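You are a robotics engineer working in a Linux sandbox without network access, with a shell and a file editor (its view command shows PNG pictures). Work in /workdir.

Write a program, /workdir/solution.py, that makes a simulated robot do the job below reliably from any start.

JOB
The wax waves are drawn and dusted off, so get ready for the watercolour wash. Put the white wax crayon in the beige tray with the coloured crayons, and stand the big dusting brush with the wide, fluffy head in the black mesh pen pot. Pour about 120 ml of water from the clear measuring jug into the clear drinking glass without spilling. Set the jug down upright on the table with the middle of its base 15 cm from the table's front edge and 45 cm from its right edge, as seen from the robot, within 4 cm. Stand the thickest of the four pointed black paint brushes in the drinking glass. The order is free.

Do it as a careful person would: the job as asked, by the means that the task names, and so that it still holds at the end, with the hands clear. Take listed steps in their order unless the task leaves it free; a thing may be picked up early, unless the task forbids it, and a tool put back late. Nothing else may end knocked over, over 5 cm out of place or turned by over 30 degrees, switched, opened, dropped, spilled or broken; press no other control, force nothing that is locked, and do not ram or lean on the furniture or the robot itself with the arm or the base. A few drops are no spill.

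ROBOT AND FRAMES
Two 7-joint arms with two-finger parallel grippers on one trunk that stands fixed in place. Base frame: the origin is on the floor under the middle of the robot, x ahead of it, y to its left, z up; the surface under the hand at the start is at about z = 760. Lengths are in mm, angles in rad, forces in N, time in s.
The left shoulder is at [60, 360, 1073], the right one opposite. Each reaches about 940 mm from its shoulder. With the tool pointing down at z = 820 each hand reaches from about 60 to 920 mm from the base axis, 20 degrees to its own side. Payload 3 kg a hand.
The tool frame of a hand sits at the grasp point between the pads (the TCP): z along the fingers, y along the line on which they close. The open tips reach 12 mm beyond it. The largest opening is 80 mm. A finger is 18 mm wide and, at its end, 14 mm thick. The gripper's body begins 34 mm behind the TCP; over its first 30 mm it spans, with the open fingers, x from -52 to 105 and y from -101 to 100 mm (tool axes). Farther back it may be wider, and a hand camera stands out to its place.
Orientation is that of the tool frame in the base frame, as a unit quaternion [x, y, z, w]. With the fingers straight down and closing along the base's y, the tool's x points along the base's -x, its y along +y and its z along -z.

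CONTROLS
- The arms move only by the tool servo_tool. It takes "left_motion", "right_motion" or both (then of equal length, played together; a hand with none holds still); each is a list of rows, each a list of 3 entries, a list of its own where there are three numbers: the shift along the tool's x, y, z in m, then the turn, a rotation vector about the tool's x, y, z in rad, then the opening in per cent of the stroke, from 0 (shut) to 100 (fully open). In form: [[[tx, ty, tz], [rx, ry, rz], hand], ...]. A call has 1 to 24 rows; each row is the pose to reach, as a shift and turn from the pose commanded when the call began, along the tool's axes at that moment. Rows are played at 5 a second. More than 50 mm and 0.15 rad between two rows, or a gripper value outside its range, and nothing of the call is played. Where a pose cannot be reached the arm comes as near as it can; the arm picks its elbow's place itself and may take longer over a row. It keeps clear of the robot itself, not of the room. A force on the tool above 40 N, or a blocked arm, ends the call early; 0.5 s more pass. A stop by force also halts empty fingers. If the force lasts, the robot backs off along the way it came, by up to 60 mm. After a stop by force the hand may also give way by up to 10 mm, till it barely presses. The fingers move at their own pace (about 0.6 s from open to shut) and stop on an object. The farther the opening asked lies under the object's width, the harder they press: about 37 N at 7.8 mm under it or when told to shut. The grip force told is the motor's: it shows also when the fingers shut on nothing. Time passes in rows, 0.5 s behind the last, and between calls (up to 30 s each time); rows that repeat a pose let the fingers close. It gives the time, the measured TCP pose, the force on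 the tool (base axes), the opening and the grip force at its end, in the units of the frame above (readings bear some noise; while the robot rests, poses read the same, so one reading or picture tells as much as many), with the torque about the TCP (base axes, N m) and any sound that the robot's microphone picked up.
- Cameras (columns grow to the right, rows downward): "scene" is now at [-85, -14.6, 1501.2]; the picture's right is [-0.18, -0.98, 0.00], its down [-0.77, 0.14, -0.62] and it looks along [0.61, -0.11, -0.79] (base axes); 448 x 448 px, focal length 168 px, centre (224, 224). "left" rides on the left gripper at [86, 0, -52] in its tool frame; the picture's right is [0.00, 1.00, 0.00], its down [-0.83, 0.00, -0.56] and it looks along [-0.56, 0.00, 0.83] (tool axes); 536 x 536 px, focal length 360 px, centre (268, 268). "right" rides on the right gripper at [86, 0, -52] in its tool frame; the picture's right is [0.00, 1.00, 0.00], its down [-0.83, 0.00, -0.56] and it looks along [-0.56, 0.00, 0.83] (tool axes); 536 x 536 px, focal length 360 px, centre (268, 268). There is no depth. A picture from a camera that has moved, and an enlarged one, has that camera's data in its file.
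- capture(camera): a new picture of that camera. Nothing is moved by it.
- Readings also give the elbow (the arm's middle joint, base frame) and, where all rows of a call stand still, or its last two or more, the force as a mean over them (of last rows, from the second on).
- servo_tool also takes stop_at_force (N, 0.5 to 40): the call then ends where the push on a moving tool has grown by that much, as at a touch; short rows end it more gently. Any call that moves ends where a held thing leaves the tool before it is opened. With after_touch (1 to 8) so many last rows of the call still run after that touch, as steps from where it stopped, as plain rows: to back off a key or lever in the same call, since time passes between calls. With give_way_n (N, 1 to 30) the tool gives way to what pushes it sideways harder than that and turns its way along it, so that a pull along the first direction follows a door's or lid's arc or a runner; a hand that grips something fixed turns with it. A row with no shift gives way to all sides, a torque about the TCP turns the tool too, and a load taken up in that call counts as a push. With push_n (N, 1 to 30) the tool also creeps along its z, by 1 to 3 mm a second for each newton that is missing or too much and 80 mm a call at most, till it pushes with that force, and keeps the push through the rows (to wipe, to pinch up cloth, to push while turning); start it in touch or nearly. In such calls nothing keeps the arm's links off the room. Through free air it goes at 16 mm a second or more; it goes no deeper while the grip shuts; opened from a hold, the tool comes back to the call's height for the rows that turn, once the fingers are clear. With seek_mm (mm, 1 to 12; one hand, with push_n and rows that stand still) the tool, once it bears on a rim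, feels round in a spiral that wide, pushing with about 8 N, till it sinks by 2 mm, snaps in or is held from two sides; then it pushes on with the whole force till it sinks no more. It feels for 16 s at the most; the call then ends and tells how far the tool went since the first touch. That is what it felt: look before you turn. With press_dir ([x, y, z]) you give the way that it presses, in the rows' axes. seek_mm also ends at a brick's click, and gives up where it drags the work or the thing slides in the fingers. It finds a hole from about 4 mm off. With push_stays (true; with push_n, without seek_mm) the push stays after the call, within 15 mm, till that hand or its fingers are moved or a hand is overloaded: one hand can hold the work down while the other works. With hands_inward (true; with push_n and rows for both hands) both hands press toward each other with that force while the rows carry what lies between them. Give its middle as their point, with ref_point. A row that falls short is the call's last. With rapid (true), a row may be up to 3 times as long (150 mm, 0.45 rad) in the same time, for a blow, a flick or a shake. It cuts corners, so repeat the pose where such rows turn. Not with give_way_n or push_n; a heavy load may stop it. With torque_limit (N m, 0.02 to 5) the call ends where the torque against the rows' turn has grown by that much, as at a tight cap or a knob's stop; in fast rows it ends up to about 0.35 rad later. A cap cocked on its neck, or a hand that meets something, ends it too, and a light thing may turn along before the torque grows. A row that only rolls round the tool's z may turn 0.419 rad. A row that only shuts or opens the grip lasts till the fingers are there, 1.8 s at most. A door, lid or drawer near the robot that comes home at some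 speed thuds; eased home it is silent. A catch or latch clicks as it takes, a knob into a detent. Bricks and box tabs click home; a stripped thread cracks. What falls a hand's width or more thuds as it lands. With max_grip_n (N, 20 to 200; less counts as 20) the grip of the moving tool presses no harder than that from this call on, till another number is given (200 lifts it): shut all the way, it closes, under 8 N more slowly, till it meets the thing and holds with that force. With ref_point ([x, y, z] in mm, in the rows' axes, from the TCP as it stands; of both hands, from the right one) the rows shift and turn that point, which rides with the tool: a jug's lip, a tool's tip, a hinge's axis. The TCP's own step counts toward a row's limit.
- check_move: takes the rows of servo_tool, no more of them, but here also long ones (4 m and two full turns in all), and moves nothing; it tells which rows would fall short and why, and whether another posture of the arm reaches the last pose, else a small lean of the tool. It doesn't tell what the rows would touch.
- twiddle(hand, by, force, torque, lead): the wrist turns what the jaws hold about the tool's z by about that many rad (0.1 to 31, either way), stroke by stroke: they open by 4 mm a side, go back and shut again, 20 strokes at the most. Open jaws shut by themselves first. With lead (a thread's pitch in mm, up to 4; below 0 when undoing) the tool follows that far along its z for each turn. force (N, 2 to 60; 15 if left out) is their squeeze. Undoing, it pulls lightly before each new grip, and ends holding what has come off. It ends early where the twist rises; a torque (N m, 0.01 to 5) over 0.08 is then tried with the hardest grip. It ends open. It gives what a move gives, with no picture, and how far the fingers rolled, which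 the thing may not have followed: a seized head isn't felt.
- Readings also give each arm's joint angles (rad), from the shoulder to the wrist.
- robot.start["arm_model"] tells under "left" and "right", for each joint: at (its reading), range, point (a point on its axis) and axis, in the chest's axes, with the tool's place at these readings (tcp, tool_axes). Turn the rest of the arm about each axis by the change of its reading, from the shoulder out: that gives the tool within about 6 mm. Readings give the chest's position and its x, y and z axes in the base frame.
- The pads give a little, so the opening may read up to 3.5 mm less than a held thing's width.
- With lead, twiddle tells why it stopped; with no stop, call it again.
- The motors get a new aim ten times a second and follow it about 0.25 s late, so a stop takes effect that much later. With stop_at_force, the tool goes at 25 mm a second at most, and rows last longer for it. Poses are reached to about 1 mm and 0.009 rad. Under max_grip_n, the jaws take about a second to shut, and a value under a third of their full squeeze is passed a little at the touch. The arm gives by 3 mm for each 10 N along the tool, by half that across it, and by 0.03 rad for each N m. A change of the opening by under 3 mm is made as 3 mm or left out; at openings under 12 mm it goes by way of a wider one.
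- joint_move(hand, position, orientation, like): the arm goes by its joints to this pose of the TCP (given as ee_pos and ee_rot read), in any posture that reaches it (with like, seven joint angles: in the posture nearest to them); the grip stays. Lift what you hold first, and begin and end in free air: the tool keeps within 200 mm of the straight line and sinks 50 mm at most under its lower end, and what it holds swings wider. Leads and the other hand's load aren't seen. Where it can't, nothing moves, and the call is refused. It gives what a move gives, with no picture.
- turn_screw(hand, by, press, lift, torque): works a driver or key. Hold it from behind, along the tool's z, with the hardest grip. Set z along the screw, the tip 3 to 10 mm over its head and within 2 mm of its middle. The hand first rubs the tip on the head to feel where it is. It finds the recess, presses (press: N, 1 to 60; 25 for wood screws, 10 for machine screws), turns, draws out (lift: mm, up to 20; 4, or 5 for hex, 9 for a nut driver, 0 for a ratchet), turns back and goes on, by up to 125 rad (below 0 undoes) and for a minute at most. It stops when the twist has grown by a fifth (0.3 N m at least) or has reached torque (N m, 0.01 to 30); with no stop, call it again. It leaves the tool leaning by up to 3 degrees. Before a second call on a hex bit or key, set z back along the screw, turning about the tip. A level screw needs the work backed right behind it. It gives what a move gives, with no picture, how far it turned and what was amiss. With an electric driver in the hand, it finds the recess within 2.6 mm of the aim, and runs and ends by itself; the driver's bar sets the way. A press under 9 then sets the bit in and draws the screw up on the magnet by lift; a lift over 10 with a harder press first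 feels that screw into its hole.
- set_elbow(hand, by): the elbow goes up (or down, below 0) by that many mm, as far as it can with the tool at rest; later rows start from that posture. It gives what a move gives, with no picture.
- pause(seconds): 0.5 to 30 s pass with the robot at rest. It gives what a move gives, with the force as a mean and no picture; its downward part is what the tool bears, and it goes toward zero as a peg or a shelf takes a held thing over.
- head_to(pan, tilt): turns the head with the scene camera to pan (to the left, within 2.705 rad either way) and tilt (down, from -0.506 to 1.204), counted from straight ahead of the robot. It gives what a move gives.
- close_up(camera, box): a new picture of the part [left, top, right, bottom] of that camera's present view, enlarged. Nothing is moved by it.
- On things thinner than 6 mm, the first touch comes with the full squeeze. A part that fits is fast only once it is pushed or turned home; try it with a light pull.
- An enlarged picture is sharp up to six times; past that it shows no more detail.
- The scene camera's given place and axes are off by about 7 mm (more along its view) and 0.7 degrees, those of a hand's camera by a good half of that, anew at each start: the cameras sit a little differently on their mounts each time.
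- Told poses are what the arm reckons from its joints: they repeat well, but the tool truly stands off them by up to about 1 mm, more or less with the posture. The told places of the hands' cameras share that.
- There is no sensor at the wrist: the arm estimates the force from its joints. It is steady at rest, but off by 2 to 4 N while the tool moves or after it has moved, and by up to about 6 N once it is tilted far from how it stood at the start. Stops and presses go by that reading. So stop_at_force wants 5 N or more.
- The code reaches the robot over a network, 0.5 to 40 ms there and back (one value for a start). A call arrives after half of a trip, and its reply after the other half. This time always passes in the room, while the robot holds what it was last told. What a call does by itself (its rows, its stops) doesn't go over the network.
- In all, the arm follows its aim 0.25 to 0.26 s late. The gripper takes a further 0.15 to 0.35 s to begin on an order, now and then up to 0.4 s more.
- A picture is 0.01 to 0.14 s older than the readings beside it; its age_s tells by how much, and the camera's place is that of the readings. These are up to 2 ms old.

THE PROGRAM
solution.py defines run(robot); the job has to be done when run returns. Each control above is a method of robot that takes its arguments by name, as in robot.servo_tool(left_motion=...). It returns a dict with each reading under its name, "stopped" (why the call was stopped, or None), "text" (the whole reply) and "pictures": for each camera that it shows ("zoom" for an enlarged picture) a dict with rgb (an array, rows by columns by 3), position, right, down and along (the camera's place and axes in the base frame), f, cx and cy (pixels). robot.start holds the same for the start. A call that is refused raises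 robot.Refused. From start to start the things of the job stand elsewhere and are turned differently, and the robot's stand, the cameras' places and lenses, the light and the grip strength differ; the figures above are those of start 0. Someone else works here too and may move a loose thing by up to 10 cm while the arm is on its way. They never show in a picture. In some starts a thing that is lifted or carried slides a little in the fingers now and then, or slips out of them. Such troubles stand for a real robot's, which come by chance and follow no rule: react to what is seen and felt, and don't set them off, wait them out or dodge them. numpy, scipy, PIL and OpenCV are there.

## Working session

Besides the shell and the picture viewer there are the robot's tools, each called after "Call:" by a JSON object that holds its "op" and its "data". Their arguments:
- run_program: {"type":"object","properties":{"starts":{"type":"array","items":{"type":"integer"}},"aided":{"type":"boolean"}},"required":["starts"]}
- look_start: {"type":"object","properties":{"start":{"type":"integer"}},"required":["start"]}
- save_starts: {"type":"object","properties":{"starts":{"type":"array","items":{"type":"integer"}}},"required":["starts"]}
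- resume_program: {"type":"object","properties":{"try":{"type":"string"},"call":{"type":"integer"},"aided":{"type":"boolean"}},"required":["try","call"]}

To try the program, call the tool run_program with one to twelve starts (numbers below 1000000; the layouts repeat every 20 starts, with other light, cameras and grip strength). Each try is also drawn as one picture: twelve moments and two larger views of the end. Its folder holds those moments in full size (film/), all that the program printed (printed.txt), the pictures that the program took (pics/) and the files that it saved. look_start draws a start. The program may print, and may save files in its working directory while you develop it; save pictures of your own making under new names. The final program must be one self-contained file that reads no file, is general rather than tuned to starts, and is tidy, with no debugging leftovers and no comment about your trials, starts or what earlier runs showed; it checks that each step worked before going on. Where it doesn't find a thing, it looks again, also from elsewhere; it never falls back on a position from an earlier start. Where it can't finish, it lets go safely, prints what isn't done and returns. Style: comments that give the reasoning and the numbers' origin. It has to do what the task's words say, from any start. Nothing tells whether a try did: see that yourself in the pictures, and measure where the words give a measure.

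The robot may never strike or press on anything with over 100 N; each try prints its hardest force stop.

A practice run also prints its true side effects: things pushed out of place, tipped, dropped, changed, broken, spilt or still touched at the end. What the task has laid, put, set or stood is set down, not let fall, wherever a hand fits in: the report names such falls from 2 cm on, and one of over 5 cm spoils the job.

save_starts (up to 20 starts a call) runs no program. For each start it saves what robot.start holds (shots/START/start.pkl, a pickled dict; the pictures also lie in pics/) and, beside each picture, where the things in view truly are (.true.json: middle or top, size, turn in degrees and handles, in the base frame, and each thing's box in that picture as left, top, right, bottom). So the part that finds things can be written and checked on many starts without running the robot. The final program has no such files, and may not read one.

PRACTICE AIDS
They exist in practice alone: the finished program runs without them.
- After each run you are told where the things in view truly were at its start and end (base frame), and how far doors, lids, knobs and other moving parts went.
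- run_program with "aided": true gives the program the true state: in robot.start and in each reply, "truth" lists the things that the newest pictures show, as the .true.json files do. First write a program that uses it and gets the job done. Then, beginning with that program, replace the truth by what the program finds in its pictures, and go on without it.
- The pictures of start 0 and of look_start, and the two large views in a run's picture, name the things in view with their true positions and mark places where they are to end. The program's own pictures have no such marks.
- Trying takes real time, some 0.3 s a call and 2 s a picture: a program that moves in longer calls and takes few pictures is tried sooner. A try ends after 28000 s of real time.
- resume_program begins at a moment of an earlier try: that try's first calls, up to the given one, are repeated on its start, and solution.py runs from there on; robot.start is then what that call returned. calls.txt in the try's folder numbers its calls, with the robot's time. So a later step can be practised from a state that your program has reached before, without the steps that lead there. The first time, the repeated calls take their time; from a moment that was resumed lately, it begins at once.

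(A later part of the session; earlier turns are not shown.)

```bash
cd /workdir; cat src/f_arm.py src/g_bench.py
```

```text
# ------------------------------------------------------------------ the arms

class Trouble(Exception):
    """A step did not go as planned."""


class Kinematics:
    """An arm's model, to rank many poses at once; check_move then has the last word."""

    def __init__(self, model, chest, side):
        self.side = side
        self.at, self.limits = np.array(model["at"]), np.array(model["range"])
        self.limits[3, 0], self.limits[5, 0] = 0.5, 0.1  # short of a stretched elbow or wrist
        self.points = carried(chest, np.array(model["point"]))
        self.axes = unit(np.array(model["axis"])) @ chest[:3, :3].T
        self.tool = chest @ frame(model["tcp"], np.transpose(model["tool_axes"]))
        self.pedestal = balls_along(self.points[0] - 330 * Z, self.points[0], 90, 50)

    def forward(self, joints):
        """Tool poses, and the point and axis of every joint, for rows of joint angles."""
        pose, points, axes = np.tile(np.eye(4), (len(joints), 1, 1)), [], []
        for point, axis, angles in zip(self.points, self.axes, (joints - self.at).T):
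            points.append(pose[:, :3, :3] @ point + place(pose))
            axes.append(pose[:, :3, :3] @ axis)
            link = np.tile(np.eye(4), (len(joints), 1, 1))
            link[:, :3, :3] = Rotation.from_rotvec(np.outer(angles, axis)).as_matrix()
            link[:, :3, 3] = point - link[:, :3, :3] @ point
            pose = pose @ link
        return pose @ self.tool, np.stack(points, 1), np.stack(axes, 1)

    def bearing(self, pose):
        """Of the wrist from the shoulder."""
        return azimuth(place(pose) - WRIST * pose[:3, 2] - self.points[0])

    def solve(self, poses):
        """Joint angles with the elbow straight up, and how far they stay from their limits."""
        joints = np.array([[-self.side * self.bearing(pose), 0.2, 0, 1.8, 0, 1.2,
                            self.side * (swing_and_yaw(pose)[1] - self.bearing(pose) - np.pi)] for pose in poses])
        lever = 200.0  # mm that weigh as much as a radian
        for _ in range(18):
            tools, points, axes = self.forward(joints)
            twist = Rotation.from_matrix(poses[:, :3, :3] @ np.swapaxes(tools[:, :3, :3], 1, 2)).as_rotvec()
            error = np.hstack([(place(poses) - place(tools)) / lever, twist])
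            slopes = np.concatenate([np.cross(axes, place(tools)[:, None] - points) / lever, axes], -1)
            slopes[:, 2] = 0  # the third joint would swing the elbow aside
            step = np.linalg.solve(slopes @ np.swapaxes(slopes, 1, 2) + 0.003 * np.eye(7),
                                   slopes @ error[..., None])[..., 0]
            joints += step / np.maximum(1, np.abs(step).max(1, keepdims=True) / 0.35)
        joints[:, 6] = nearest_turn(joints[:, 6], self.limits[6].mean())
        leeway = [1, 1, 1, 3, 1, 1, 1]  # a nearly folded elbow still works well
        margin = np.minimum(joints - self.limits[:, 0], (self.limits[:, 1] - joints) * leeway).min(1)
        return joints, np.where(np.abs(error).max(1) < 0.01, margin, -1.0)

    def forearm_balls(self, joints):
        points = self.forward(joints)[1]
        centres = np.linspace(points[:, 3], points[:, 5], 8, axis=1)
        return np.concatenate([centres, np.full((len(joints), 8, 1), 75.0)], -1)

    def upper_balls(self, joints):
        points = self.forward(joints[None])[1][0]
        return np.vstack([self.pedestal, balls_along(points[0], points[3], 80, 50)])


def eased(count):
    """Shares of a way, one a row, with a gentle start and end; no step is over 1 / count."""
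    steps = np.concatenate([[0.4], np.ones(int(np.ceil(count))), [0.4]]) if count > 1 else np.ones(1)
    return np.cumsum(steps) / steps.sum()


def straight(start, goal, step, spin=0.1):
    """Rows from one pose to another, at most step mm and spin rad apart."""
    distance, angle = apart(start, goal)
    twist = rotation_of(inverse(start) @ goal)
    return [frame((place(goal) - place(start)) * share) @ start @ turn(twist * share)
            for share in eased(max(distance / step, angle / spin))]


class Hand:
    """One arm with its gripper and camera."""

    def __init__(self, robot, name, readings):
        self.robot, self.name, self.readings = robot, name, readings
        chest = frame(readings["chest position"], np.transpose(readings["chest axes"]))
        self.arm = Kinematics(robot.start["arm_model"][name], chest, SIDE[name])
        self.other = None
        self.mount = np.zeros(6)
        self.asked_opening = self.opening()
        self.load = None  # the thing that it holds
        self.held = None  # that thing's pose in the tool frame
        self.width = None  # the opening at which the fingers met it

    def pose(self):
        return frame(self.readings[self.name + "_ee_pos"],
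                     Rotation.from_quat(self.readings[self.name + "_ee_rot"]).as_matrix())

    def joints(self):
        return np.array(self.readings[self.name + "_joint angles"])

    def opening(self):
        return self.readings[self.name + "_opening"]

    def shape(self):
        """The hand and its load, in the tool frame."""
        balls = hand_balls(self.opening())
        return balls if self.load is None else np.vstack([balls, balls_at(self.held, self.load.balls)])

    def body(self):
        """The whole arm as it stands."""
        return np.vstack([balls_at(self.pose(), hand_balls(self.opening())),
                          self.arm.forearm_balls(self.joints()[None])[0], self.arm.upper_balls(self.joints())])

    def look(self, point=None, reach=None):
        """A picture; given a point, one enlarged to so many mm around it."""
        if point is None:
            picture = self.robot.capture(camera=self.name)["pictures"][self.name]
        else:
            lens = self.robot.start["pictures"][self.name]
            local = carried(inverse(self.pose() @ CAMERA), point[None])[0]
            half = int(min(lens["cx"], lens["f"] * reach / local[2]))
            u, v = map(int, np.clip(lens["cx"] + lens["f"] * local[:2] / local[2], half, 2 * lens["cx"] - half))
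            picture = self.robot.close_up(camera=self.name,
                                          box=[u - half, v - half, u + half, v + half])["pictures"]["zoom"]
        return View(picture, self.mount,
                    np.vstack([balls_at(self.pose(), finger_balls(self.opening())), self.other.body()]))

    def rows(self, poses):
        percent, rows, twist = float(np.clip(self.asked_opening / 0.8, 0, 100)), [], np.zeros(3)
        for step in inverse(self.pose()) @ np.array(poses):
            short = rotation_of(step)  # past half a turn, the way round has to stay that of the last row
            twist = min((short, short - 2 * np.pi * unit(short)), key=lambda way: np.linalg.norm(way - twist))
            rows.append([(place(step) / 1000).tolist(), twist.tolist(), percent])
        return {self.name + "_motion": rows}

    def can_follow(self, poses, then=()):
        """Ask the robot whether the arm can go this way, and on through a few more poses."""
        picks = np.unique(np.linspace(0, len(poses) - 1, 24 - len(then)).round().astype(int))
        reply = self.robot.check_move(**self.rows([poses[k] for k in picks] + list(then)))
        return not any("would fall short" in key for key in reply)

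    def follow(self, poses, **options):
        """Play the rows. Returns whether they ran to their end, which only a touch that was asked for prevents."""
        for first in range(0, len(poses), 24):
            rows = poses[first:first + 24]
            self.readings.update(self.robot.servo_tool(**self.rows(rows), **options))
            if self.load is not None and self.opening() < 0.4 * self.width:
                thing, self.load = self.load, None
                fell_from = self.pose() @ self.held
                thing.pose = thing.resting(*place(fell_from)[:2], azimuth(fell_from[:3, 0]))
                raise Trouble(f"the {thing.name} slipped out of the fingers")
            if self.readings["stopped"]:
                if "stop_at_force" in options:
                    return False
                raise Trouble(f"the {self.name} arm was stopped: {self.readings['stopped']}")
            distance, angle = apart(self.pose(), rows[-1])
            if distance > 8 or angle > 0.06:  # far more than a load bends the arm
                raise Trouble(f"the {self.name} arm fell short")
        return True

    def move(self, goal, step=30.0):
        self.follow(straight(self.pose(), goal, step))

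    def feel_toward(self, goal, step=5.0):
        """Go slowly till the goal or a touch, and return how far off the goal still is.

        The force reading wanders, so a stop is taken for a touch only when it comes again at the same place.
        """
        left = np.inf
        while not self.follow(straight(self.pose(), goal, step), stop_at_force=6.0):
            before, left = left, apart(self.pose(), goal)[0]
            if before - left < 2.0 or left < 1.0:
                return left
        return 0.0

    def set_opening(self, opening):
        if abs(opening - self.asked_opening) > 1:
            self.asked_opening = opening
            self.follow([self.pose()] * 5)  # the fingers need up to a second


# ------------------------------------------------------------------ moving and looking about

TRAVEL_HEIGHT = 115.0  # hands and loads cross the table above the glass and the pot, wherever they are
HOVER = 80.0           # the height of the last look before a hand goes down
BEARINGS = np.arange(0, 360, 15) * DEG

# Places of the hand cameras that cover the table's reachable part, each turned another
# way so that the errors of their mounts show: hand, camera position, bearing, elevation.
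SURVEY = [("left", (470, 330, 1220), 180, 90), ("right", (470, -130, 1220), 180, 90),
          ("right", (450, -350, 1220), 140, 90), ("right", (435, -355, 1150), 100, 56),
          ("left", (490, 80, 1220), 215, 90), ("left", (470, 315, 1150), 90, 56),
          ("left", (560, 130, 1130), 180, 62)]


class Bench:
    """The robot, what it knows of the table, and the ways to move over it and look at it."""

    def __init__(self, robot):
        self.robot = robot
        readings = dict(robot.start)
        self.left, self.right = Hand(robot, "left", readings), Hand(robot, "right", readings)
        self.left.other, self.right.other = self.right, self.left
        # In the order of the search: what is hardest to mistake claims its place first.
        self.things = [make_tray(), make_pot(), make_jug(), make_glass(),
                       make_duster(), make_paint_brush(), make_crayon()]
        self.tray, self.pot, self.jug, self.glass, self.duster, self.brush, self.crayon = self.things
        self.corner = None
        self.overview = []

    def known(self, but=()):
        """The things that have been seen and are not in a hand."""
        return [thing for thing in self.things
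                if thing.pose is not None and thing not in (*but, self.left.load, self.right.load)]

    def obstacles(self, but=()):
        head_post = balls_along([-110, 0, TABLE], [-110, 0, 1500], 90)
        return np.vstack([head_post] + [balls_at(thing.pose, thing.balls) for thing in self.known(but)])

    # ---- moving

    def reach_cost(self, hand, paths):
        """For paths of a few tool poses each: a cost that grows near the arm's limits, infinite past them."""
        paths = np.asarray(paths)
        joints, margin = hand.arm.solve(paths.reshape(-1, 4, 4))
        palm = balls_at(paths.reshape(-1, 4, 4), PALM_BALLS)
        room = np.minimum(gap(np.concatenate([hand.arm.forearm_balls(joints), palm], 1), hand.other.body()),
                          gap(palm, hand.arm.pedestal))
        margin, room = (values.reshape(len(paths), -1).min(1) for values in (margin, room))
        wraps = np.abs(np.diff(joints[:, 6].reshape(len(paths), -1), axis=1)).max(1, initial=0) > 2.5
        cost = 4 * ramp(margin, 0.5, 0) ** 2 + 2 * ramp(room, 90, 25)
        return np.where((margin < 0.04) | (room < 25) | wraps, np.inf, cost)

    def room_cost(self, paths, balls, but=(), wanted=25.0):
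        """The same for the room between the things on the table and balls that ride on the paths."""
        room = gap(balls_at(np.asarray(paths), balls), self.obstacles(but)).min(1)
        return np.where(room < 3, np.inf, 5 * ramp(room, wanted, 0) ** 2)

    def route(self, hand, goal, height):
        """Rows up to a height, across and down; and the poses of the way across."""
        start, shape, arm = hand.pose(), hand.shape(), hand.arm
        (swing_a, yaw_a), (swing_b, yaw_b) = swing_and_yaw(start), swing_and_yaw(goal)
        last_joint_turn = arm.solve(goal[None])[0][0, 6] - hand.joints()[6]  # it cannot go all round
        yaw_b = nearest_turn(yaw_b, yaw_a + arm.bearing(goal) - arm.bearing(start) + arm.side * last_joint_turn)
        pivot = np.zeros(3) if hand.load is None else place(hand.held)  # a load turns on the spot
        a, b = (place(raised(pose, max(0, height - lowest(balls_at(pose, shape)))) @ frame(pivot))
                for pose in (start, goal))
        step, spin = (36.0, 0.12) if hand.load is None else (20.0, 0.08)
        count = max(np.linalg.norm(b - a) / step, (np.linalg.norm(swing_b - swing_a) + abs(yaw_b - yaw_a)) / spin)
        over = [frame(a + (b - a) * share) @ turn(swing_a + (swing_b - swing_a) * share)
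                @ turn((yaw_a + (yaw_b - yaw_a) * share) * Z) @ DOWN @ frame(-pivot)
                for share in (0, *eased(count))]
        over = [raised(pose, max(0, height - lowest(balls_at(pose, shape)))) for pose in over]
        return straight(start, over[0], step) + over[1:] + straight(over[-1], goal, step), np.array(over)

    def try_go(self, hand, goal, then=()):
        """Travel to a pose if there is a clear way, and the arm can go on from there. Tells whether it did."""
        distance, angle = apart(hand.pose(), goal)
        hop = distance < 40 and angle < 15 * DEG
        for height in [0.0] * bool(hop) + [TRAVEL_HEIGHT + more for more in (0, 55, 110, 190)]:
            rows, over = self.route(hand, goal, height)
            whole_way = balls_at(np.array(rows), hand.shape())
            to_things, to_arm = gap(whole_way, self.obstacles()), gap(whole_way, hand.other.body())
            if (gap(balls_at(over, hand.shape()), self.obstacles()).min() > (20 if height else 5)
                    and to_things.min() > min(3, to_things[0] - 2) and to_arm.min() > min(20, to_arm[0] - 2)
                    and hand.can_follow(rows, then)):
                hand.follow(rows)
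                return True
        return False

    def go_to_best(self, hand, costs, paths):
        """Go to the start of the cheapest path that the arm can follow; its index, or None."""
        for index in np.argsort(costs)[:8]:
            if np.isfinite(costs[index]) and self.try_go(hand, paths[index][0], paths[index][1:]):
                return index
        return None

    def park(self, hand):
        """Go high up on its own side, elbow straight up as the planning takes it to be. Tells whether it moved."""
        home = frame([430, 440 * SIDE[hand.name], 1130]) @ turn(np.pi * Z) @ DOWN
        away = apart(hand.pose(), home)[0] > 20
        if away and not self.try_go(hand, home):
            hand.move(raised(hand.pose(), max(0, 270 - lowest(balls_at(hand.pose(), hand.shape())))))
        posture = hand.arm.solve(home[None])[0][0]
        if np.abs(hand.joints() - posture).max() > 0.4:
            hand.readings.update(self.robot.joint_move(
                hand=hand.name, position=place(home).tolist(),
                orientation=Rotation.from_matrix(home[:3, :3]).as_quat().tolist(), like=posture.tolist()))
        return away

    def aim(self, hand, target, distances, elevations, dislike=lambda bearing: 0.0, also_see=(), keep_from=()):
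        """Point a hand's camera at a target, from the first distance and elevation if it can.

        It keeps a free line of sight to the target and the points also_see, and stays away
        from where the other hand will be at the poses keep_from. Tells whether it got there.
        """
        options = list(itertools.product(distances, BEARINGS, np.array(elevations) * DEG))
        poses = np.array([looking_at(target, *option) for option in options])
        other = hand.other
        later = np.array([other.pose(), *keep_from])
        limbs = np.vstack([other.body(), *other.arm.forearm_balls(other.arm.solve(later)[0]), *balls_at(later, PALM_BALLS)])
        balls = balls_at(poses, hand.shape())
        own = np.concatenate([balls, hand.arm.forearm_balls(hand.arm.solve(poses)[0])], 1)
        room = gap(own, np.vstack([limbs, *balls_at(later, other.shape()), self.obstacles()]))
        screens = np.vstack([limbs, self.obstacles([thing for thing in self.known() if thing.height() < 60
                                                    or np.linalg.norm((place(thing.pose) - target)[:2]) < 60])])
        hidden = 0
        for point in (target, *also_see):
            sight = np.linspace(place(poses @ CAMERA), point, 24, axis=1)
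            hidden = hidden + ramp(gap(np.pad(sight, ((0, 0), (0, 0), (0, 1))), screens), 30, -25)
        costs = (self.reach_cost(hand, poses[:, None]) + 4 * hidden + 3 * ramp(room, 90, 35)
                 + np.where((room < 35) | (lowest(balls) < TRAVEL_HEIGHT), np.inf, 0)
                 + [dislike(bearing) + abs(distance - distances[0]) / 120 + abs(elevation / DEG - elevations[0]) / 15
                    + 0.15 * apart(hand.pose(), pose)[1] for (distance, bearing, elevation), pose in zip(options, poses)])
        hand.set_opening(80)  # open fingers hide least
        return self.go_to_best(hand, costs, poses[:, None]) is not None

    # ---- looking

    def survey(self):
        """Look over the whole table. Each later survey looks from a little elsewhere."""
        offset = np.random.default_rng().uniform(-30, 30, 3) if self.overview else 0
        hands, views = {"left": self.left, "right": self.right}, []
        for name, position, bearing, elevation in SURVEY:
            hands[name].set_opening(80)
            if self.try_go(hands[name], looking_at(np.array(position) + offset, 0, bearing * DEG, elevation * DEG)):
                views.append(hands[name].look())
        if len(views) < 3:
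            raise Trouble("the cameras could not be brought over the table")
        self.overview = views
        if self.corner is None:
            calibrate([self.left.mount, self.right.mount], views, find_corner(views)[0])
            corner, match = find_corner(views)
            self.corner = corner if match > 0.5 else None

    def search_table(self, thing):
        """Take the best match in the last survey as the thing's place; tells whether it is a good one."""
        low = (200, -650) if self.corner is None else place(self.corner)[:2]
        thing.pose, match = search(thing, self.overview, low, (960, 620), self.neighbours(thing))
        return match >= thing.least_score

    def neighbours(self, thing):
        """The things in whose place this one cannot be."""
        homes = {self.crayon: self.tray, self.duster: self.pot, self.brush: self.glass}
        return [other for other in self.known([thing]) if homes.get(other) is not thing and homes.get(thing) is not other]

    def spot(self, thing, views):
        """Find a thing again where it was, or as far away as someone may have moved it."""
        same, same_match = settle(thing, views, thing.resting(*place(thing.pose)[:2], azimuth(thing.pose[:3, 0])))
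        around = place(thing.pose)[:2]
        best, best_match = search(thing, views, around - 130, around + 130, self.neighbours(thing))
        if best_match >= thing.least_score and best_match > 1.03 * same_match:
            thing.pose = best
        elif same_match >= thing.least_score:
            thing.pose = same
        else:
            return False
        return True

    def look_for(self, thing, hand):
        """Look down at a thing's last place, and if that shows nothing, look from the side as well."""
        target, views = place(thing.pose) * [1, 1, 0] + Z * (TABLE + 40), []
        for elevations in ((85, 70, 55, 42), (55, 42)):
            earlier = [azimuth(place(view.told) - target) for view in views]
            if self.aim(hand, target, (320, 380, 460), elevations, lambda bearing: sum(np.cos(bearing - np.array(earlier)))):
                views.append(hand.look(target, 200))
                if self.spot(thing, views[-1:]) or (len(views) > 1 and self.spot(thing, views)):
                    return True
        return False

    def find(self, thing):
        """Find a thing with empty hands: near its last place, or else anywhere on the table."""
        for _ in range(2):
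            hand = self.left if place(thing.pose)[1] > -20 else self.right
            self.park(hand.other)
            if self.look_for(thing, hand):
                return
            self.park(hand)
            self.survey()
            if self.search_table(thing):
                return
        raise Trouble(f"the {thing.name} is nowhere to be seen")

    def bare_share(self, points):
        """How much of these places on the table the last survey shows to be bare."""
        on_table = points * [1, 1, 0] + Z * TABLE
        return float(part_score(Part("bare", on_table), self.overview, np.eye(4)[None], 2.0)[0])
```

```bash
cd /workdir; sed -n 1,330p src/h_jobs.py
```

```text
# ------------------------------------------------------------------ carrying a thing somewhere

@dataclass
class Grasp:
    tool: np.ndarray
    held: np.ndarray  # the thing's pose in the tool frame once the fingers are shut
    width: float      # of the thing, between the fingers
    opening: float    # of the fingers on the way down
    cost: float


class Job:
    """What all four jobs share: pick a thing up, line it up under the other hand's camera, set it down.

    A job gives its grasps(), and deliveries(hand, held) as costs and paths, each a few
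    tool poses that begin in free air.
    """
    release_margin = 24.0    # how much wider than the thing the fingers open to let go
    slide_axis = X           # along which, in its own frame, the thing may slide in the fingers
    feel_under = 0.0         # how far under the grasp to feel for the surface

    def __init__(self, bench, thing, home):
        self.bench, self.thing, self.home = bench, thing, home
        self.hands = (bench.left, bench.right)

    def path_costs(self, hand, held, paths, but=()):
        """The arm has to reach along the paths, and hand and load have to fit there."""
        bench = self.bench
        return (bench.reach_cost(hand, paths)
                + bench.room_cost(paths, hand_balls(50), (self.thing, *but))
                + bench.room_cost(paths, balls_at(held, self.thing.balls), (self.thing, self.home))
                + np.where(lowest(balls_at(paths, PALM_BALLS)).min(1) < 22, np.inf, 0))

    # ---- picking up

    def approach(self, deliveries):
        """Hover over the best grasp from which the thing can be delivered; the hand and the grasp's index."""
        bench, grasps = self.bench, self.grasps()
        tools, helds = np.array([grasp.tool for grasp in grasps]), np.array([grasp.held for grasp in grasps])
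        paths = np.stack([raised(tools, HOVER), raised(tools, HOVER / 2), tools], 1)
        squared_up = gap(balls_at(tools @ helds, self.thing.balls), bench.obstacles([self.thing]))
        room = {opening: bench.room_cost(paths, hand_balls(opening), self.harmless())
                for opening in {grasp.opening for grasp in grasps}}
        costs = ([grasp.cost + room[grasp.opening][index] for index, grasp in enumerate(grasps)]
                 + np.where(lowest(balls_at(tools, PALM_BALLS)) < 22, np.inf, 0)  # clears flat clutter
                 + np.where(squared_up < min(5, squared_up[0] - 1), np.inf, 0))
        for hand in self.hands:
            bench.park(hand.other)
            here, total, onward = costs + bench.reach_cost(hand, paths[:, ::2]), np.full(len(costs), np.inf), {}
            for index in np.argsort(here):
                key = helds[index].round(2).tobytes()
                if np.isinf(here[index]) or here[index] > total.min() + 1.5:
                    break
                if key not in onward:
                    onward[key] = deliveries(hand, helds[index])[0].min()
                total[index] = here[index] + onward[key]
            hand.set_opening(80)
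            index = bench.go_to_best(hand, total, paths)
            if index is not None:
                return hand, index
        return None, None

    def harmless(self):
        """What the fingers may come up against while they pick the thing up."""
        return [self.thing]

    def look_before_grasp(self, hand):
        """See whether the thing, or a tall one by it, has been moved; returns those that are not to be seen."""
        bench, tip, missing = self.bench, place(hand.pose()), []
        tall = [thing for thing in (bench.glass, bench.pot, bench.jug)
                if thing in bench.known() and np.linalg.norm((place(thing.pose) - tip)[:2]) < 250]
        if tall and bench.aim(hand.other, np.mean([place(thing.pose) for thing in tall], 0) + 60 * Z, (420, 500),
                              (50, 35, 65), also_see=[place(thing.pose) + 90 * Z for thing in tall]):
            view = hand.other.look()
            missing = [thing for thing in tall if not bench.spot(thing, [view])]
        if self.thing in tall:  # its own camera sees too little of it for a search, but is the more exact
            pose, match = settle(self.thing, [hand.look()], self.thing.pose)
            seen = match >= self.thing.least_score
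            self.thing.pose = pose if seen else self.thing.pose
        else:
            seen = bench.spot(self.thing, [hand.look()])
        return [thing for thing in missing if thing is not self.thing] + [self.thing] * (not seen)

    def pick_up(self, deliveries):
        """Returns the hand that holds the thing, or None if no grasp suits these deliveries."""
        sought = []
        for _ in range(6):
            hand, index = self.approach(deliveries)
            if hand is None:
                return None
            before = {thing: thing.pose for thing in self.bench.known()}
            missing = [thing for thing in self.look_before_grasp(hand) if thing not in sought]
            for thing in missing:
                self.bench.find(thing)
                sought.append(thing)
            if not missing and all(thing.shift(pose, thing.pose) < 8 for thing, pose in before.items()):
                self.take(hand, self.grasps()[index])
                return hand
        raise Trouble(f"the {self.thing.name} is not where it was seen")

    def take(self, hand, grasp):
        tool = grasp.tool
        hand.set_opening(grasp.opening)
        hand.move(raised(tool, HOVER))
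        short = hand.feel_toward(raised(tool, 8))
        if short > 2:
            hand.move(raised(tool, HOVER))
            raise Trouble(f"the hand met something on its way down to the {self.thing.name}")
        if hand.feel_toward(raised(tool, -self.feel_under), 1.5):
            hand.move(raised(hand.pose(), 1.0))  # the tips touched down; they must not drag as they shut
        hand.set_opening(0)
        if not 0.75 * grasp.width - 3.5 < hand.opening() < grasp.width + 4:  # the pads give by up to 3.5 mm
            hand.set_opening(grasp.opening)
            hand.move(raised(tool, HOVER), 12.0)
            raise Trouble(f"the fingers did not get the {self.thing.name}")
        hand.load, hand.held, hand.width = self.thing, grasp.held, hand.opening()
        hand.move(raised(hand.pose(), 45), 8.0)

    # ---- lining up and setting down

    def measure_hold(self, hand, view, widely=True):
        """Fit how the load sits in the fingers; mostly it turns about the line on which they close."""
        tool = hand.pose()
        parts = in_sight(self.thing.parts, view, tool @ hand.held)
        if len(parts) < 2:
            return False
        turns, slides = (np.arange(-30, 31), np.arange(-24, 25, 3)) if widely else (np.arange(-12, 13, 2), (-6, 0, 6))
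        options = np.array(list(itertools.product(turns, slides)))
        poses = np.array([tool @ turn(a * DEG * Y) @ hand.held @ frame(self.slide_axis * s) for a, s in options])
        merit = score(parts, [view], poses, 2.5) * (1 - 0.003 * np.abs(options).sum(1))
        pose, match = fit(parts, [view], poses[merit.argmax()], (2, 1.5, 2), np.array(self.wobble) * DEG, tool)
        if match < 0.85 * self.thing.least_score:  # the background is busier than the table
            return False
        hand.held = inverse(tool) @ pose
        return True

    def toward_watcher(self, hand):
        """The bearing from the thing's home at which the other hand is most at ease."""
        return azimuth(hand.other.arm.points[0] + 350 * X - place(self.home.pose))

    def watch(self, hand, path, shun):
        """Aim the other hand's camera from the side at where the load goes; the point and reach to enlarge."""
        middle = place(path[0] @ hand.held) + 30 * Z
        target = np.append(place(path[-1] @ hand.held)[:2], (middle[2] + TABLE) / 2)
        side = azimuth(path[0][:3, 1])
        aimed = self.bench.aim(hand.other, target, (430, 520, 620), self.watch_elevations,
                               lambda bearing: 3 * np.sin(bearing - side) ** 4 + shun(bearing),
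                               [place(path[0] @ hand.held) - 30 * Z], path)
        return (target, 210) if aimed else None

    def line_up(self, hand, deliveries, watch, home):
        """Hover at the start of a delivery, and correct till the load and its home are seen to match it.

        Returns the delivery's index, its path, and what the other hand's camera is to enlarge.
        """
        bench, window, poor_bearings = self.bench, None, []
        for _ in range(7):
            costs, paths = deliveries(hand, hand.held)
            index = bench.go_to_best(hand, costs + [0.3 * apart(hand.pose(), path[0])[1] for path in paths], paths)
            if index is None:
                if not bench.park(hand.other):
                    raise Trouble(f"the arm finds no way to take the {self.thing.name} there")
                window = None
                continue
            window = window or watch(hand, paths[index], lambda bearing: sum(
                4 * ramp(np.cos(bearing - poor), 0.7, 1) for poor in poor_bearings))
            if window is None:
                continue
            view, held, home_pose = hand.other.look(*window), hand.held, home and home.pose
            home_seen, hold_seen = home is None or bench.spot(home, [view]), self.measure_hold(hand, view)
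            if not home_seen and poor_bearings:
                hand.move(raised(hand.pose(), 100))
                bench.look_for(home, hand.other)
            if not home_seen or not (hold_seen or poor_bearings):
                poor_bearings.append(azimuth(place(view.told) - window[0]))
                window = None
                continue
            home_shift = home.shift(home_pose, home.pose) if home else 0.0
            if home_shift < 8 and self.thing.shift(held, hand.held) < 12:
                path = deliveries(hand, hand.held)[1][index]
                hand.move(path[0], 10.0)
                return index, path, window
            window = window if home_shift < 25 else None
        raise Trouble(f"the {self.thing.name} could not be lined up")

    def home_moved(self, view):
        before = self.home.pose
        return self.bench.spot(self.home, [view]) and self.home.shift(before, self.home.pose) > 15

    def set_down(self, hand, path, window=None):
        """Feel down along the path till the load bears on something, let go and draw the fingers back.

        Given a window, the other hand's camera makes sure that the load's home is still under it.
        """
        way_back = [path[0]]

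        def back_out(reason):
            for pose in way_back[::-1]:
                hand.move(pose, 8.0)
            raise Trouble(reason)

        for pose in (*path[1:-1], raised(path[-1], 10)):
            if hand.feel_toward(pose) > 5:
                back_out(f"the {self.thing.name} met something on its way down")
            way_back.append(pose)
        hand.feel_toward(raised(path[-1], -self.overtravel), 1.5)
        if window and self.home_moved(hand.other.look(*window)):
            back_out(f"the {self.home.name} has been moved")
        self.thing.pose, hand.load = hand.pose() @ hand.held, None
        hand.set_opening(min(80, hand.width + self.release_margin))
        hand.move(hand.pose() @ frame(-55 * Z), 12.0)

    def free_places(self, hand, held):
        """Deliveries to bare parts of the table's front, the farther from other things the better."""
        bench, thing = self.bench, self.thing
        now = hand.pose() @ held if hand.load else thing.pose
        front = place(bench.corner)[0]
        poses = np.array([thing.resting(front + depth, now[1, 3] + aside, azimuth(now[:3, 0]) + yaw * DEG)
                          for depth in (70, 130, 190, 250) for aside in range(-300, 301, 60) for yaw in (0, -45, 45)])
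        paths = np.stack([raised(poses, TRAVEL_HEIGHT), poses], 1) @ inverse(held)
        footprints = carried(poses, thing.balls[::1 + len(thing.balls) // 40, :3])
        bare = np.array([bench.bare_share(points) for points in footprints])
        return (self.path_costs(hand, held, paths) + bench.room_cost(poses[:, None], thing.balls, [thing], 130)
                + np.where((bare < 0.7) | (footprints[..., 0].min(1) < front + 15), np.inf, 10 * (1 - bare))
                + np.linalg.norm(place(poses) - place(now), axis=1) / 300), paths

    def put_aside(self, hand):
        costs, paths = self.free_places(hand, hand.held)
        index = self.bench.go_to_best(hand, costs, paths)
        if index is None:
            raise Trouble(f"there is no free place for the {self.thing.name}")
        self.set_down(hand, paths[index])

    def holder(self):
        """The hand that has the thing; it is picked up if need be, by way of a freer place if hemmed in."""
        hand = next((hand for hand in self.hands if hand.load is self.thing), None) or self.pick_up(self.deliveries)
        if hand is None:
            hand = self.pick_up(self.free_places)
            if hand is not None:
                self.put_aside(hand)
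                hand = self.pick_up(self.deliveries)
        if hand is None:
            self.bench.find(self.thing)
            raise Trouble(f"no hand can get at the {self.thing.name}")
        return hand


class StickJob(Job):
    wobble = (0.7, 2, 0.7)  # degrees by which the load may sit otherwise, about the tool's axes
    overtravel = 2.0
    stations = ()           # places to grip along the stick, the best first
    best_pitch = 0.0
    surface = 0.0           # how far over the table it may lie
    # Degrees off square to the stick, the opening, and the side to which the fingers keep in a tight spot.
    ways_down = ((0, 50, 0), (-17, 50, 0), (17, 50, 0), (0, 28, 0), (0, 28, -1), (0, 28, 1))

    def grasps(self):
        """Pinches with the hand pitched along the stick; one set askew turns the stick as it shuts."""
        pose, found = self.thing.pose, []
        yaw = azimuth(pose[:3, 0])
        for station, pitch, flip in itertools.product(self.stations, (0, -15, 15, -25, 25, -35, 35, -45, 45), (0, np.pi)):
            point, tilt = carried(pose, X[None] * station)[0], pitch * DEG
            tips_clear = TABLE + self.surface + 1.2 + 12 * np.cos(tilt) + 9 * abs(np.sin(tilt))
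            square = (frame(point) @ turn(yaw * Z) @ turn(tilt * Y) @ turn(flip * Z) @ DOWN
                      @ frame(-Z * max(2, tips_clear - point[2]) / np.cos(tilt)))
            cost = abs(station - self.stations[0]) / 20 + abs(pitch - self.best_pitch) / 25
            radius = self.thing.radius(station)
            for skew, opening, side in self.ways_down:
                aside = side * (opening / 2 - radius - 3.5) * Y  # one finger passes 3.5 mm from the stick
                found.append(Grasp(frame(point) @ turn(skew * DEG * Z) @ frame(-point) @ square @ frame(aside),
                                   inverse(square) @ pose, 2 * radius, opening,
                                   cost + abs(skew) / 15 + (50 - opening) / 25 + 1.5 * abs(side)))
        return found


class CrayonJob(StickJob):
    title = "put the white crayon in the tray"
    stations = (-2, -14, 10, -26, 22)
    ways_down = (*StickJob.ways_down, (-35, 50, 0), (35, 50, 0))
    surface, feel_under = 4.0, 6.0  # it lies on a mat with paper, or lower on the bare table
    release_margin = 12.0           # the fingers open inside the tray

    def harmless(self):
        return [self.thing, self.home]

    def watch(self, hand, path, shun):
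        """The other hand's camera only has to see the tray."""
        corners = carried(self.home.pose, np.array([[-50, 0, 10], [50, 0, 10]]))
        aimed = self.bench.aim(hand.other, place(self.home.pose), (430, 520, 620), (45, 32, 60), shun, corners, path)
        return (place(self.home.pose), 210) if aimed else None

    def measure_hold(self, hand, view, widely=True):
        """The hand hides the crayon. It may slide 13 mm and still fit, and the tray's floor lays it flat."""
        return True

    def deliveries(self, hand, held):
        """Across the tray's empty half (83 x 97 mm), slantwise so that the 88 mm crayon has room."""
        slants = [sign * slant for slant in (52, 128, 35, 145, 68, 112) for sign in (1, -1)]
        poses = np.array([self.home.pose @ frame([29, 0, 6.2]) @ turn(slant * DEG * Z) for slant in slants])
        paths = np.stack([raised(poses, HOVER), raised(poses, 30), poses], 1) @ inverse(held)
        return self.path_costs(hand, held, paths, [self.home]) + np.repeat([0, 1, 1], 4), paths

    def run(self):
        hand = self.holder()
        _, path, window = self.line_up(hand, self.deliveries, self.watch, self.home)
        self.set_down(hand, path, window)
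        hand.set_opening(80)
        hand.move(raised(hand.pose(), 70))
        views, around = [hand.look()], place(self.thing.pose)[:2]
        self.bench.spot(self.home, views + [hand.other.look(*window)])
        pose, match = search(self.thing, views, around - 60, around + 60, [])
        if match < 0.85 * self.thing.least_score:  # the tray's walls count against the match
            raise Trouble("the crayon is not to be seen in the tray")
        self.thing.pose = pose
        ends = carried(inverse(self.home.pose) @ pose, np.outer([-42, 42], X))
        if (np.abs(ends[:, :2]) > [73, 50]).any():
            raise Trouble("the crayon does not lie inside the tray")


class BrushJob(StickJob):
    """Stand a brush in a cup, leaning away from the hand, so that it tips only a little onto the rim."""
    watch_elevations = (30, 42)
    lean = 22 * DEG
    foot = 0.0            # the end that goes down, along the brush
    least_standing = 0.0  # a match under this is not the brush in its cup

    def standing(self, bearing, lean, offset, height):
        """The brush leaning toward a bearing, its foot that far along the bearing from the cup's middle."""
```

```bash
cd /workdir; sed -n 330,570p src/h_jobs.py; cat dev/debug.py dev/ev.py dev/mk.sh dev/ed.py
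```

```text
        """The brush leaning toward a bearing, its foot that far along the bearing from the cup's middle."""
        return (frame(place(self.home.pose) + heading(bearing) * offset + Z * height) @ turn(bearing * Z)
                @ turn((lean - np.pi / 2) * Y) @ turn(np.pi * (self.foot > 0) * Z) @ frame(-self.foot * X))

    def deliveries(self, hand, held):
        (floor, _), (rim, _) = self.home.profile
        seat = 16 - (rim - floor) * np.tan(self.lean)  # leaves over 10 mm both at the foot and at the rim
        poses = np.array([[self.standing(bearing, self.lean, offset, height)
                           for offset, height in ((0, rim + 35), (0, rim - 8), (seat, floor))] for bearing in BEARINGS])
        paths = poses @ inverse(held)
        costs = self.path_costs(hand, held, paths) + 1.5 * np.cos(BEARINGS - self.toward_watcher(hand)) ** 2
        for later in {self.bench.brush, self.bench.glass} & set(self.bench.known([self.thing, self.home])):
            way = place(later.pose) - place(self.home.pose)  # do not lean over where a hand has yet to work
            costs += 5 * ramp(np.cos(BEARINGS - azimuth(way)), -0.1, 1) * ramp(np.linalg.norm(way), 420, 200)
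        return costs, paths

    def seen_standing(self, view):
        """Whether the brush leans in the cup, foot on its floor and shaft on its rim."""
        (floor, _), (rim, radius) = self.home.profile
        parts = [part for part in self.thing.parts  # the cup veils the rest, and water displaces it
                 if abs(part.points[:, 0].mean() - self.foot) > rim]
        poses = np.array([self.standing(bearing * DEG, lean * DEG, radius - 8 - (rim - floor) * np.tan(lean * DEG), floor)
                          for bearing in range(0, 360, 3) for lean in range(18, 43, 2)])
        guesses = poses[np.argsort(-score(parts, [view], poses, 3.0))[:18:3]]
        pose, match = max((fit(parts, [view], guess, (1.5, 3, 3), (0, 2 * DEG, 2 * DEG), guess)
                           for guess in guesses), key=lambda found: found[1])
        if match < self.least_standing:
            return False
        self.thing.pose = pose
        return True

    def run(self):
        bench = self.bench
        if self.thing.height() < 100 or any(hand.load for hand in self.hands):
            hand = self.holder()
            _, path, window = self.line_up(hand, self.deliveries, self.watch, self.home)
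            self.set_down(hand, path, window)
            hand.move(raised(hand.pose(), 110))
            if self.seen_standing(hand.other.look(*window)):
                return
        bench.park(bench.right)
        target = place(self.home.pose) + 100 * Z
        if bench.aim(bench.left, target, (380, 450), (55, 70)) and self.seen_standing(bench.left.look(target, 180)):
            return
        bench.find(self.thing)
        raise Trouble(f"the {self.thing.name} did not stay in the {self.home.name}")


class DusterJob(BrushJob):
    """Handle down, since the head is to stay dry and fluffy; held by the ferrule."""
    title = "stand the dusting brush in the pen pot"
    foot, stations, least_standing = -99.0, (38, 48, 14, -15, -45), 0.52
    best_pitch = 25.0  # then the hand points down at 43 degrees over the cup


class PaintBrushJob(BrushJob):
    """Bristles down, in the water; held by the handle, high enough to keep the fingers over the rim."""
    title = "stand the thick paint brush in the glass"
    foot, stations, least_standing = 113.0, (-20, -5, -35, -50, -65, 10, 40, 65), 0.72
    best_pitch = -25.0


class JugJob(Job):
    """Pour, watching the level in the glass, and set the jug down at its place."""
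    title = "pour the water and set the jug down at its place"
    release_margin, slide_axis = 40.0, Z
    wobble, overtravel = (2, 2, 2), 6.0
    watch_elevations = (30, 42)
    wanted = 120.0                     # ml
    goal = np.array([150.0, 450.0, 0])  # from the table's front right corner
    dry_tilt = 35.0                    # degrees; the jug would have to be two thirds full to run at this tilt
    flow = 19.0                        # ml for each further degree, from the jug's shape

    def __init__(self, bench):
        super().__init__(bench, bench.jug, bench.glass)
        self.hands = (bench.right, bench.left)
        self.poured = 0.0

    def grasps(self):
        """One finger inside the wall, one outside the handle: the jug cannot nod in this grip as it tilts."""
        grips = [frame([79, 0, 116]) @ turn(side * np.pi / 2 * Z) @ DOWN for side in (1, -1)]
        return [Grasp(self.thing.pose @ grip, inverse(grip), 48.0, 80.0, 0.0) for grip in grips]

    def enough(self):
        return self.poured > self.wanted - 8

    def deliveries(self, hand, held):
        return self.places(hand, held) if self.enough() else self.pours(hand, held)

    def tilted(self, bearing, tilt):
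        """The jug with its handle toward a bearing, tilted by so many degrees over the glass.

        The lip is 5 mm past the middle, since a dribble runs back under the spout, and as
        low as leaves 12 mm between the jug's wall and the glass's rim.
        """
        lip = place(self.home.pose) - 5 * heading(bearing) + Z * (92 + max(16, 45 / np.tan((tilt + 3) * DEG)))
        return frame(lip) @ turn(bearing * Z) @ turn(-tilt * DEG * Y) @ frame(-JUG_LIP)

    def pours(self, hand, held):
        poses = np.array([[raised(self.tilted(bearing, self.dry_tilt), 70),
                           *(self.tilted(bearing, tilt) for tilt in (self.dry_tilt, 50, 65, 78))]
                          for bearing in BEARINGS])
        paths = poses @ inverse(held)
        in_the_way = ramp(np.cos(BEARINGS - self.toward_watcher(hand)), 0, 1)
        return self.path_costs(hand, held, paths) + 2 * in_the_way, paths

    def places(self, hand, held):
        """At the goal, with the handle any way; up to half the tolerance off it if something is too near."""
        offsets = np.vstack([np.zeros(3), 20 * heading(BEARINGS[::4])])
        spots = carried(self.bench.corner, self.goal + offsets)
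        poses = np.array([self.thing.resting(*spot[:2], yaw) for spot in spots for yaw in BEARINGS[::2]])
        paths = np.stack([raised(poses, 100), poses], 1) @ inverse(held)
        return (self.path_costs(hand, held, paths) + self.bench.room_cost(poses[:, None], self.thing.balls, [self.thing])
                + np.repeat(np.linalg.norm(offsets, axis=1) / 6, len(BEARINGS[::2]))), paths

    def watch_glass(self, hand, path, shun):
        """From low down and beside the jug, with the bare dark table behind the glass to show the water."""
        base, handle = place(self.home.pose), azimuth((path[0] @ hand.held)[:3, 0])
        backdrop = np.array([[-x, y, 0] for x in range(60, 200, 20) for y in (-30, 0, 30)])

        def dislike(bearing):
            from_handle = abs(nearest_turn(bearing - handle)) / DEG
            return (np.interp(from_handle, [45, 70, 100, 135, 180], [12, 1, 0, 0, 3]) + shun(bearing)
                    + 5 * (1 - self.bench.bare_share(carried(frame(base) @ turn(bearing * Z), backdrop))))

        aimed = self.bench.aim(hand.other, base + 110 * Z, (380, 320, 450), (22, 30), dislike, [base + 20 * Z], path)
        return (base + 150 * Z, 220) if aimed else None

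    def tilt(self, hand, bearing, start, end, wait=0):
        """Turn the jug about its lip, 10 degrees a second at most, then hold it for some rows."""
        poses = [self.tilted(bearing, tilt) @ inverse(hand.held)
                 for tilt in np.linspace(start, end, 3 + int(abs(end - start) / 2))[1:]]
        hand.follow(straight(hand.pose(), poses[0], 10.0, 0.04) + poses[1:] + poses[-1:] * wait)

    def calm_level(self, hand, rough):
        """Still water draws a fine line round the glass; find it near the rough level."""
        glass = self.home
        view = hand.other.look(place(glass.pose) + 46 * Z, 70)
        levels = rough + np.arange(-4, 4, 0.25)
        marks = [part_score(ring(glass.radius(level), level), [view], glass.pose[None], 0.4)[0] for level in levels]
        return levels[np.argmax(marks)] if max(marks) > 0.3 else rough

    def pour(self, hand):
        """Tilt on in ever smaller steps; after each, read the level and how the jug sits in the fingers."""
        glass = self.home
        index, path, _ = self.line_up(hand, self.pours, self.watch_glass, glass)
        bearing, window = BEARINGS[index], (place(glass.pose) + 120 * Z, 150)
        tilt, before = self.dry_tilt, None
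        try:
            while not self.enough():
                step = 5.0 if tilt < 48 else np.clip(0.7 * (self.wanted - self.poured) / self.flow, 0.5, 2.0)
                if tilt + step > 82:
                    raise Trouble("the jug is empty")
                self.tilt(hand, bearing, tilt, tilt + step, 0 if tilt < 48 else 6)
                view = hand.other.look(*window)
                self.measure_hold(hand, view, widely=False)
                tilt = np.arccos((hand.pose() @ hand.held)[2, 2]) / DEG
                pose, match = settle(glass, [view], glass.pose)
                if match < 0.75 * glass.least_score or glass.shift(pose, glass.pose) > 8:
                    raise Trouble("the glass is no longer under the jug")
                level = None if before is None else water_level(glass, before, view)
                if level is None:
                    before = view if before is None or tilt < 52 else before
                    continue
                self.poured = max(0.0, volume_at(glass, level - 2))  # ripples and blur add 2 mm
                if self.poured > self.wanted - 5:  # some ml are still on their way
                    self.tilt(hand, bearing, tilt, tilt - 6, 18)
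                    level = water_level(glass, before, hand.other.look(*window)) or glass.profile[0][0]
                    self.poured = max(0.0, volume_at(glass, self.calm_level(hand, level - 1)))
                    if not self.enough():
                        self.tilt(hand, bearing, tilt - 6, tilt)
        finally:
            if hand.load is not None:
                self.tilt(hand, bearing, np.arccos((hand.pose() @ hand.held)[2, 2]) / DEG, self.dry_tilt, 5)
                hand.move(raised(hand.pose(), 70), 15.0)
        print(f"The glass holds about {self.poured:.0f} ml.")

    def run(self):
        bench = self.bench
        hand = self.holder()
        if not self.enough():
            self.pour(hand)
            bench.park(hand.other)
        _, path, window = self.line_up(hand, self.places, self.watch, None)
        self.set_down(hand, path)
        hand.move(raised(hand.pose(), 80))
        if not bench.spot(self.thing, [hand.other.look(*window)]):
            bench.find(self.thing)
        stands = place(inverse(bench.corner) @ self.thing.pose)
        if np.linalg.norm(stands - self.goal) > 30:
            raise Trouble("the jug stands off its place")
        print(f"The jug stands {stands[0]:.0f} mm from the front edge and {stands[1]:.0f} mm from the right one.")


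# ------------------------------------------------------------------ the whole job

def look_round(bench):
    """Find the table's corner and whatever has not been seen yet, looking again for what is missing."""
    for _ in range(3):
        missing = [thing for thing in bench.things if thing.pose is None]
        if bench.corner is not None and not missing:
            return
        bench.survey()
        for thing in [thing for thing in missing if not bench.search_table(thing)]:
            hand = bench.left if place(thing.pose)[1] > -20 else bench.right
            bench.park(hand.other)
            if not bench.look_for(thing, hand):
                thing.pose = None


def attempt(robot, step, tries):
    """Run a step till it works; tells whether it did."""
    for _ in range(tries):
        try:
            step()
            return True
        except (Trouble, robot.Refused) as trouble:
            print(f"Trouble: {trouble}.")
    return False


def run(robot):
    bench = Bench(robot)
    attempt(robot, lambda: look_round(bench), 2)
    # The dry things go first, so that little is carried past the full glass.
    undone = [CrayonJob(bench, bench.crayon, bench.tray), DusterJob(bench, bench.duster, bench.pot),
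              JugJob(bench), PaintBrushJob(bench, bench.brush, bench.glass)]
    for job in undone * 2:  # what fails at first may go once the rest has been moved
        if job not in undone or any(pose is None for pose in (bench.corner, job.thing.pose, job.home.pose)):
            continue
        if attempt(robot, job.run, 5):
            undone.remove(job)
        for hand in job.hands:
            if hand.load is not None:
                attempt(robot, lambda: job.put_aside(hand), 3)
    for hand in (bench.left, bench.right):
        attempt(robot, lambda: bench.park(hand), 2)
    print("Not done: " + "; ".join(job.title for job in undone) + "." if undone else "All done.")


# ---- DEV ONLY
import pickle as _pk, time as _tm, os as _os, traceback as _tb
_N=[0]; _T0=_tm.time(); _B=[]
def _log(*a):
    with open('log.txt','a') as f: print(f'[{_tm.time()-_T0:.0f}|{_B[0].left.readings["t"] if _B else 0:.0f}]',*a,file=f)
def _ps(p): return 'None' if p is None else f'({p[0,3]:.1f},{p[1,3]:.1f},{p[2,3]:.1f} y{azimuth(p[:3,0])/DEG:.0f} t{np.arccos(np.clip(abs(p[2,2]),0,1))/DEG:.0f})'
def _wrap(owner,name,after):
    g=globals(); f=g[name] if owner is None else getattr(owner,name)
    def w(*a,**k):
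        r=f(*a,**k)
        try: after(r,*a,**k)
        except Exception as e: _log('debug error',name,repr(e))
        return r
    g.__setitem__(name,w) if owner is None else setattr(owner,name,w)
def _look(v,hand,*a):
    v.n=_N[0]; _N[0]+=1
    _pk.dump(dict(rgb=v.rgb.astype('u1'),told=v.told,mount=v.mount.copy(),f=v.f,centre=v.centre,clear_to=v.clear_to.astype('f2'),robot_balls=v.robot_balls,own=hand.pose(),own_held=hand.held,cam=hand.name,n=v.n,other=hand.other.pose(),held=hand.other.held,poses={t.name:t.pose for t in _B[0].things}),open(f'v{v.n:03d}.pkl','wb'))
_wrap(Hand,'look',_look)
_wrap(Bench,'__init__',lambda r,s,robot:_B.append(s))
_F=[]
_wrap(None,'fit',lambda r,parts,views,*a,**k:_F.append(r))
_wrap(Bench,'search_table',lambda r,s,t:_log('table',t.name,r,_ps(t.pose),np.sort([f[1] for f in _F[-8:]])[::-1][:3].round(2)))
_wrap(Bench,'survey',lambda r,s:_log('survey',len(s.overview),_ps(s.corner)))
_wrap(Bench,'spot',lambda r,s,t,vs:_log('spot',t.name,[v.n for v in vs],r,_ps(t.pose),f'same {_F[-9][1]:.2f} other',round(max([f[1] for f in _F[-8:] if apart(f[0],_F[-9][0])[0]>12]+[0]),2)))
_wrap(Job,'measure_hold',lambda r,s,h,v,*a,**k:_log('hold',s.thing.name,v.n,r,f'{_F[-1][1]:.2f}',(rotation_of(h.held@inverse(h.held0))/DEG).round(1),place(h.held@inverse(h.held0)).round(1),_ps(h.pose()@h.held)))
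def _take(r,s,h,g): tool,held=g.tool,g.held; h.held0=held; _log('took',s.thing.name,h.name,_ps(tool),'at',place(inverse(held)).round(0),'width',h.width,h.readings[h.name+'_finger_force'])
_wrap(Job,'take',_take)
_wrap(Bench,'go_to_best',lambda r,s,h,c,p:_log('best',h.name,r,None if r is None else (round(float(c[r]),1),int((c<c[r]).sum())),int(np.isfinite(c).sum()),_ps(h.pose()),h.joints().round(1)))
_wrap(Hand,'feel_toward',lambda r,h,g,*a:r and _log('felt',h.name,round(r,1),_ps(h.pose()),h.readings[h.name+'_ft_force']))
_wrap(Hand,'can_follow',lambda r,h,p,*a:r or _log('cannot',h.name,_ps(p[-1])))
_wrap(None,'water_level',lambda r,g,b,v:_log('level',v.n,r,r and round(volume_at(g,r-2))))
_wrap(JugJob,'calm_level',lambda r,s,h,x:_log('calm',x,r))
_wrap(BrushJob,'seen_standing',lambda r,s,v:_log('standing',v.n,r,round(max(f[1] for f in _F[-6:]),2),_ps(s.thing.pose)))
_wrap(Trouble,'__init__',lambda r,s,m:_log('TROUBLE',m))
_mh=BrushJob.measure_hold
BrushJob.measure_hold=lambda s,h,v,*a,**k:(h.look(),_mh(s,h,v,*a,**k))[1]
_run=run
def run(robot):
    try: _run(robot)
    except Exception as e: _log('CRASH',_tb.format_exc()); print('CRASH',repr(e))
    import resource; _log('end',resource.getrusage(0).ru_maxrss//1024,'MB',round(_tm.process_time()))
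"""offline helpers"""
import glob,pickle,sys,time,os
src=''.join(open(f).read() for f in sorted(glob.glob('/workdir/src/[a-z]_*.py')))
open('/tmp/all.py','w').write(src); exec(compile(src,'/tmp/all.py','exec'))
np.set_printoptions(precision=2,suppress=True,linewidth=170)
def L(f): return pickle.load(open(f,'rb'))
def tool(st,h): return frame(st[h+'_ee_pos'],Rotation.from_quat(st[h+'_ee_rot']).as_matrix())
def camof(d):
    for h in SIDE:
        if np.linalg.norm(place(tool(d['state'],h)@CAMERA)-d['position'])<10: return h
    return 'scene'
def mkview(d,mounts):
    st=d['state']; cam=camof(d)
    balls=np.vstack([balls_at(tool(st,h),finger_balls(st[h+'_opening']) if h==cam else hand_balls(st[h+'_opening'])) for h in SIDE])
    v=View(d,mounts[cam],balls); v.cam=cam; v.truth=d.get('truth'); v.state=st; return v
NAMES={'glass':'brush glass','pen pot':'pen pot','jug':'measuring jug','tray':'crayon tray','white crayon':'white wax crayon','dusting brush':'soft dusting brush','thick paint brush':'thick paint brush'}
def truepose(th,truth):
    t=truth[NAMES[th.name]]; c=np.array(t.get('centre',t.get('top'))); a=t['yaw']*DEG
    if th.name=='jug': c=c-14.5*heading(a)
    return th.resting(c[0],c[1],a)
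def allthings(): return [make_glass(),make_duster(),make_tray(),make_pot(),make_paint_brush(),make_crayon(),make_jug()]
def draw(v,items,sc=1):
    im=cv2.resize((255*(v.rgb/255)**.75*(.6+.4*(v.clear_to>2000)[...,None])).astype('u1')[:,:,::-1],None,fx=sc,fy=sc,interpolation=cv2.INTER_CUBIC)
    for parts,pose in items:
        for p in parts:
            P=carried(pose if p.spin is None else facing(pose[None],p.spin,v)[0][0],p.points)
            for u in v.project(P)[0]:
                if abs(u).max()<3000: cv2.circle(im,tuple(int(round(x)) for x in (u+.5)*sc-.5),1,(0,255,0) if p.kind=='edge' else (255,0,255),-1)
    return im
def mont(ims,cols,size=None,out='/tmp/m.png'):
    if size: ims=[cv2.resize(i,(size,size),interpolation=cv2.INTER_AREA) for i in ims]
    ims=list(ims)
    while len(ims)%cols: ims.append(ims[0]*0)
    cv2.imwrite(out,np.vstack([np.hstack(ims[i:i+cols]) for i in range(0,len(ims),cols)]))
def newmounts(): return {k:np.zeros(6) for k in ('left','right','scene')}
SURV=sorted(glob.glob('/workdir/runs/00[78]_*'))
def V(run,n):
    d=L(glob.glob(f'/workdir/runs/*{run}/v{n:03d}.pkl')[-1]) if not os.path.isdir(str(run)) else L(f'{run}/v{n:03d}.pkl')
    v=View.__new__(View); v.__dict__.update(d); v.rgb=v.rgb.astype('f4'); v.clear_to=v.clear_to.astype('f4'); v.maps={}; return v
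def TH(name): return {t.name:t for t in allthings()}[name]
def parts_report(th,views,pose,blur=.6): return ' '.join(f'{p.kind}{part_score(p,views,pose[None],blur)[0]:.2f}' for p in th.parts)+f' = {score(th.parts,views,pose[None],blur)[0]:.2f}'
def share_seen(parts, views, pose):
    points = carried(pose, np.vstack([part.points for part in parts]))[None]
    return max(float(view.sees(*view.project(points)).mean()) for view in views)
def jobs_in_order(b): return [CrayonJob(b,b.crayon,b.tray),DusterJob(b,b.duster,b.pot),JugJob(b),PaintBrushJob(b,b.brush,b.glass)]
#!/bin/bash
cd /workdir; cat src/[a-z]_*.py > solution.py
if [ "$1" != final ]; then cat dev/debug.py >> solution.py; for f in "$@"; do cat dev/$f >> solution.py; done; fi
python -m py_compile solution.py && wc -l solution.py
def sub(f,a,b):
    p='/workdir/src/'+f; s=open(p).read(); assert s.count(a)==1,(f,s.count(a),a[:70]); open(p,'w').write(s.replace(a,b))
def between(f,a,b,new):
    p='/workdir/src/'+f; s=open(p).read(); assert s.count(a)==1,(f,s.count(a),a[:70]); i=s.index(a); j=s.index(b,i+1) if b else len(s); open(p,'w').write(s[:i]+new+s[j:])
```

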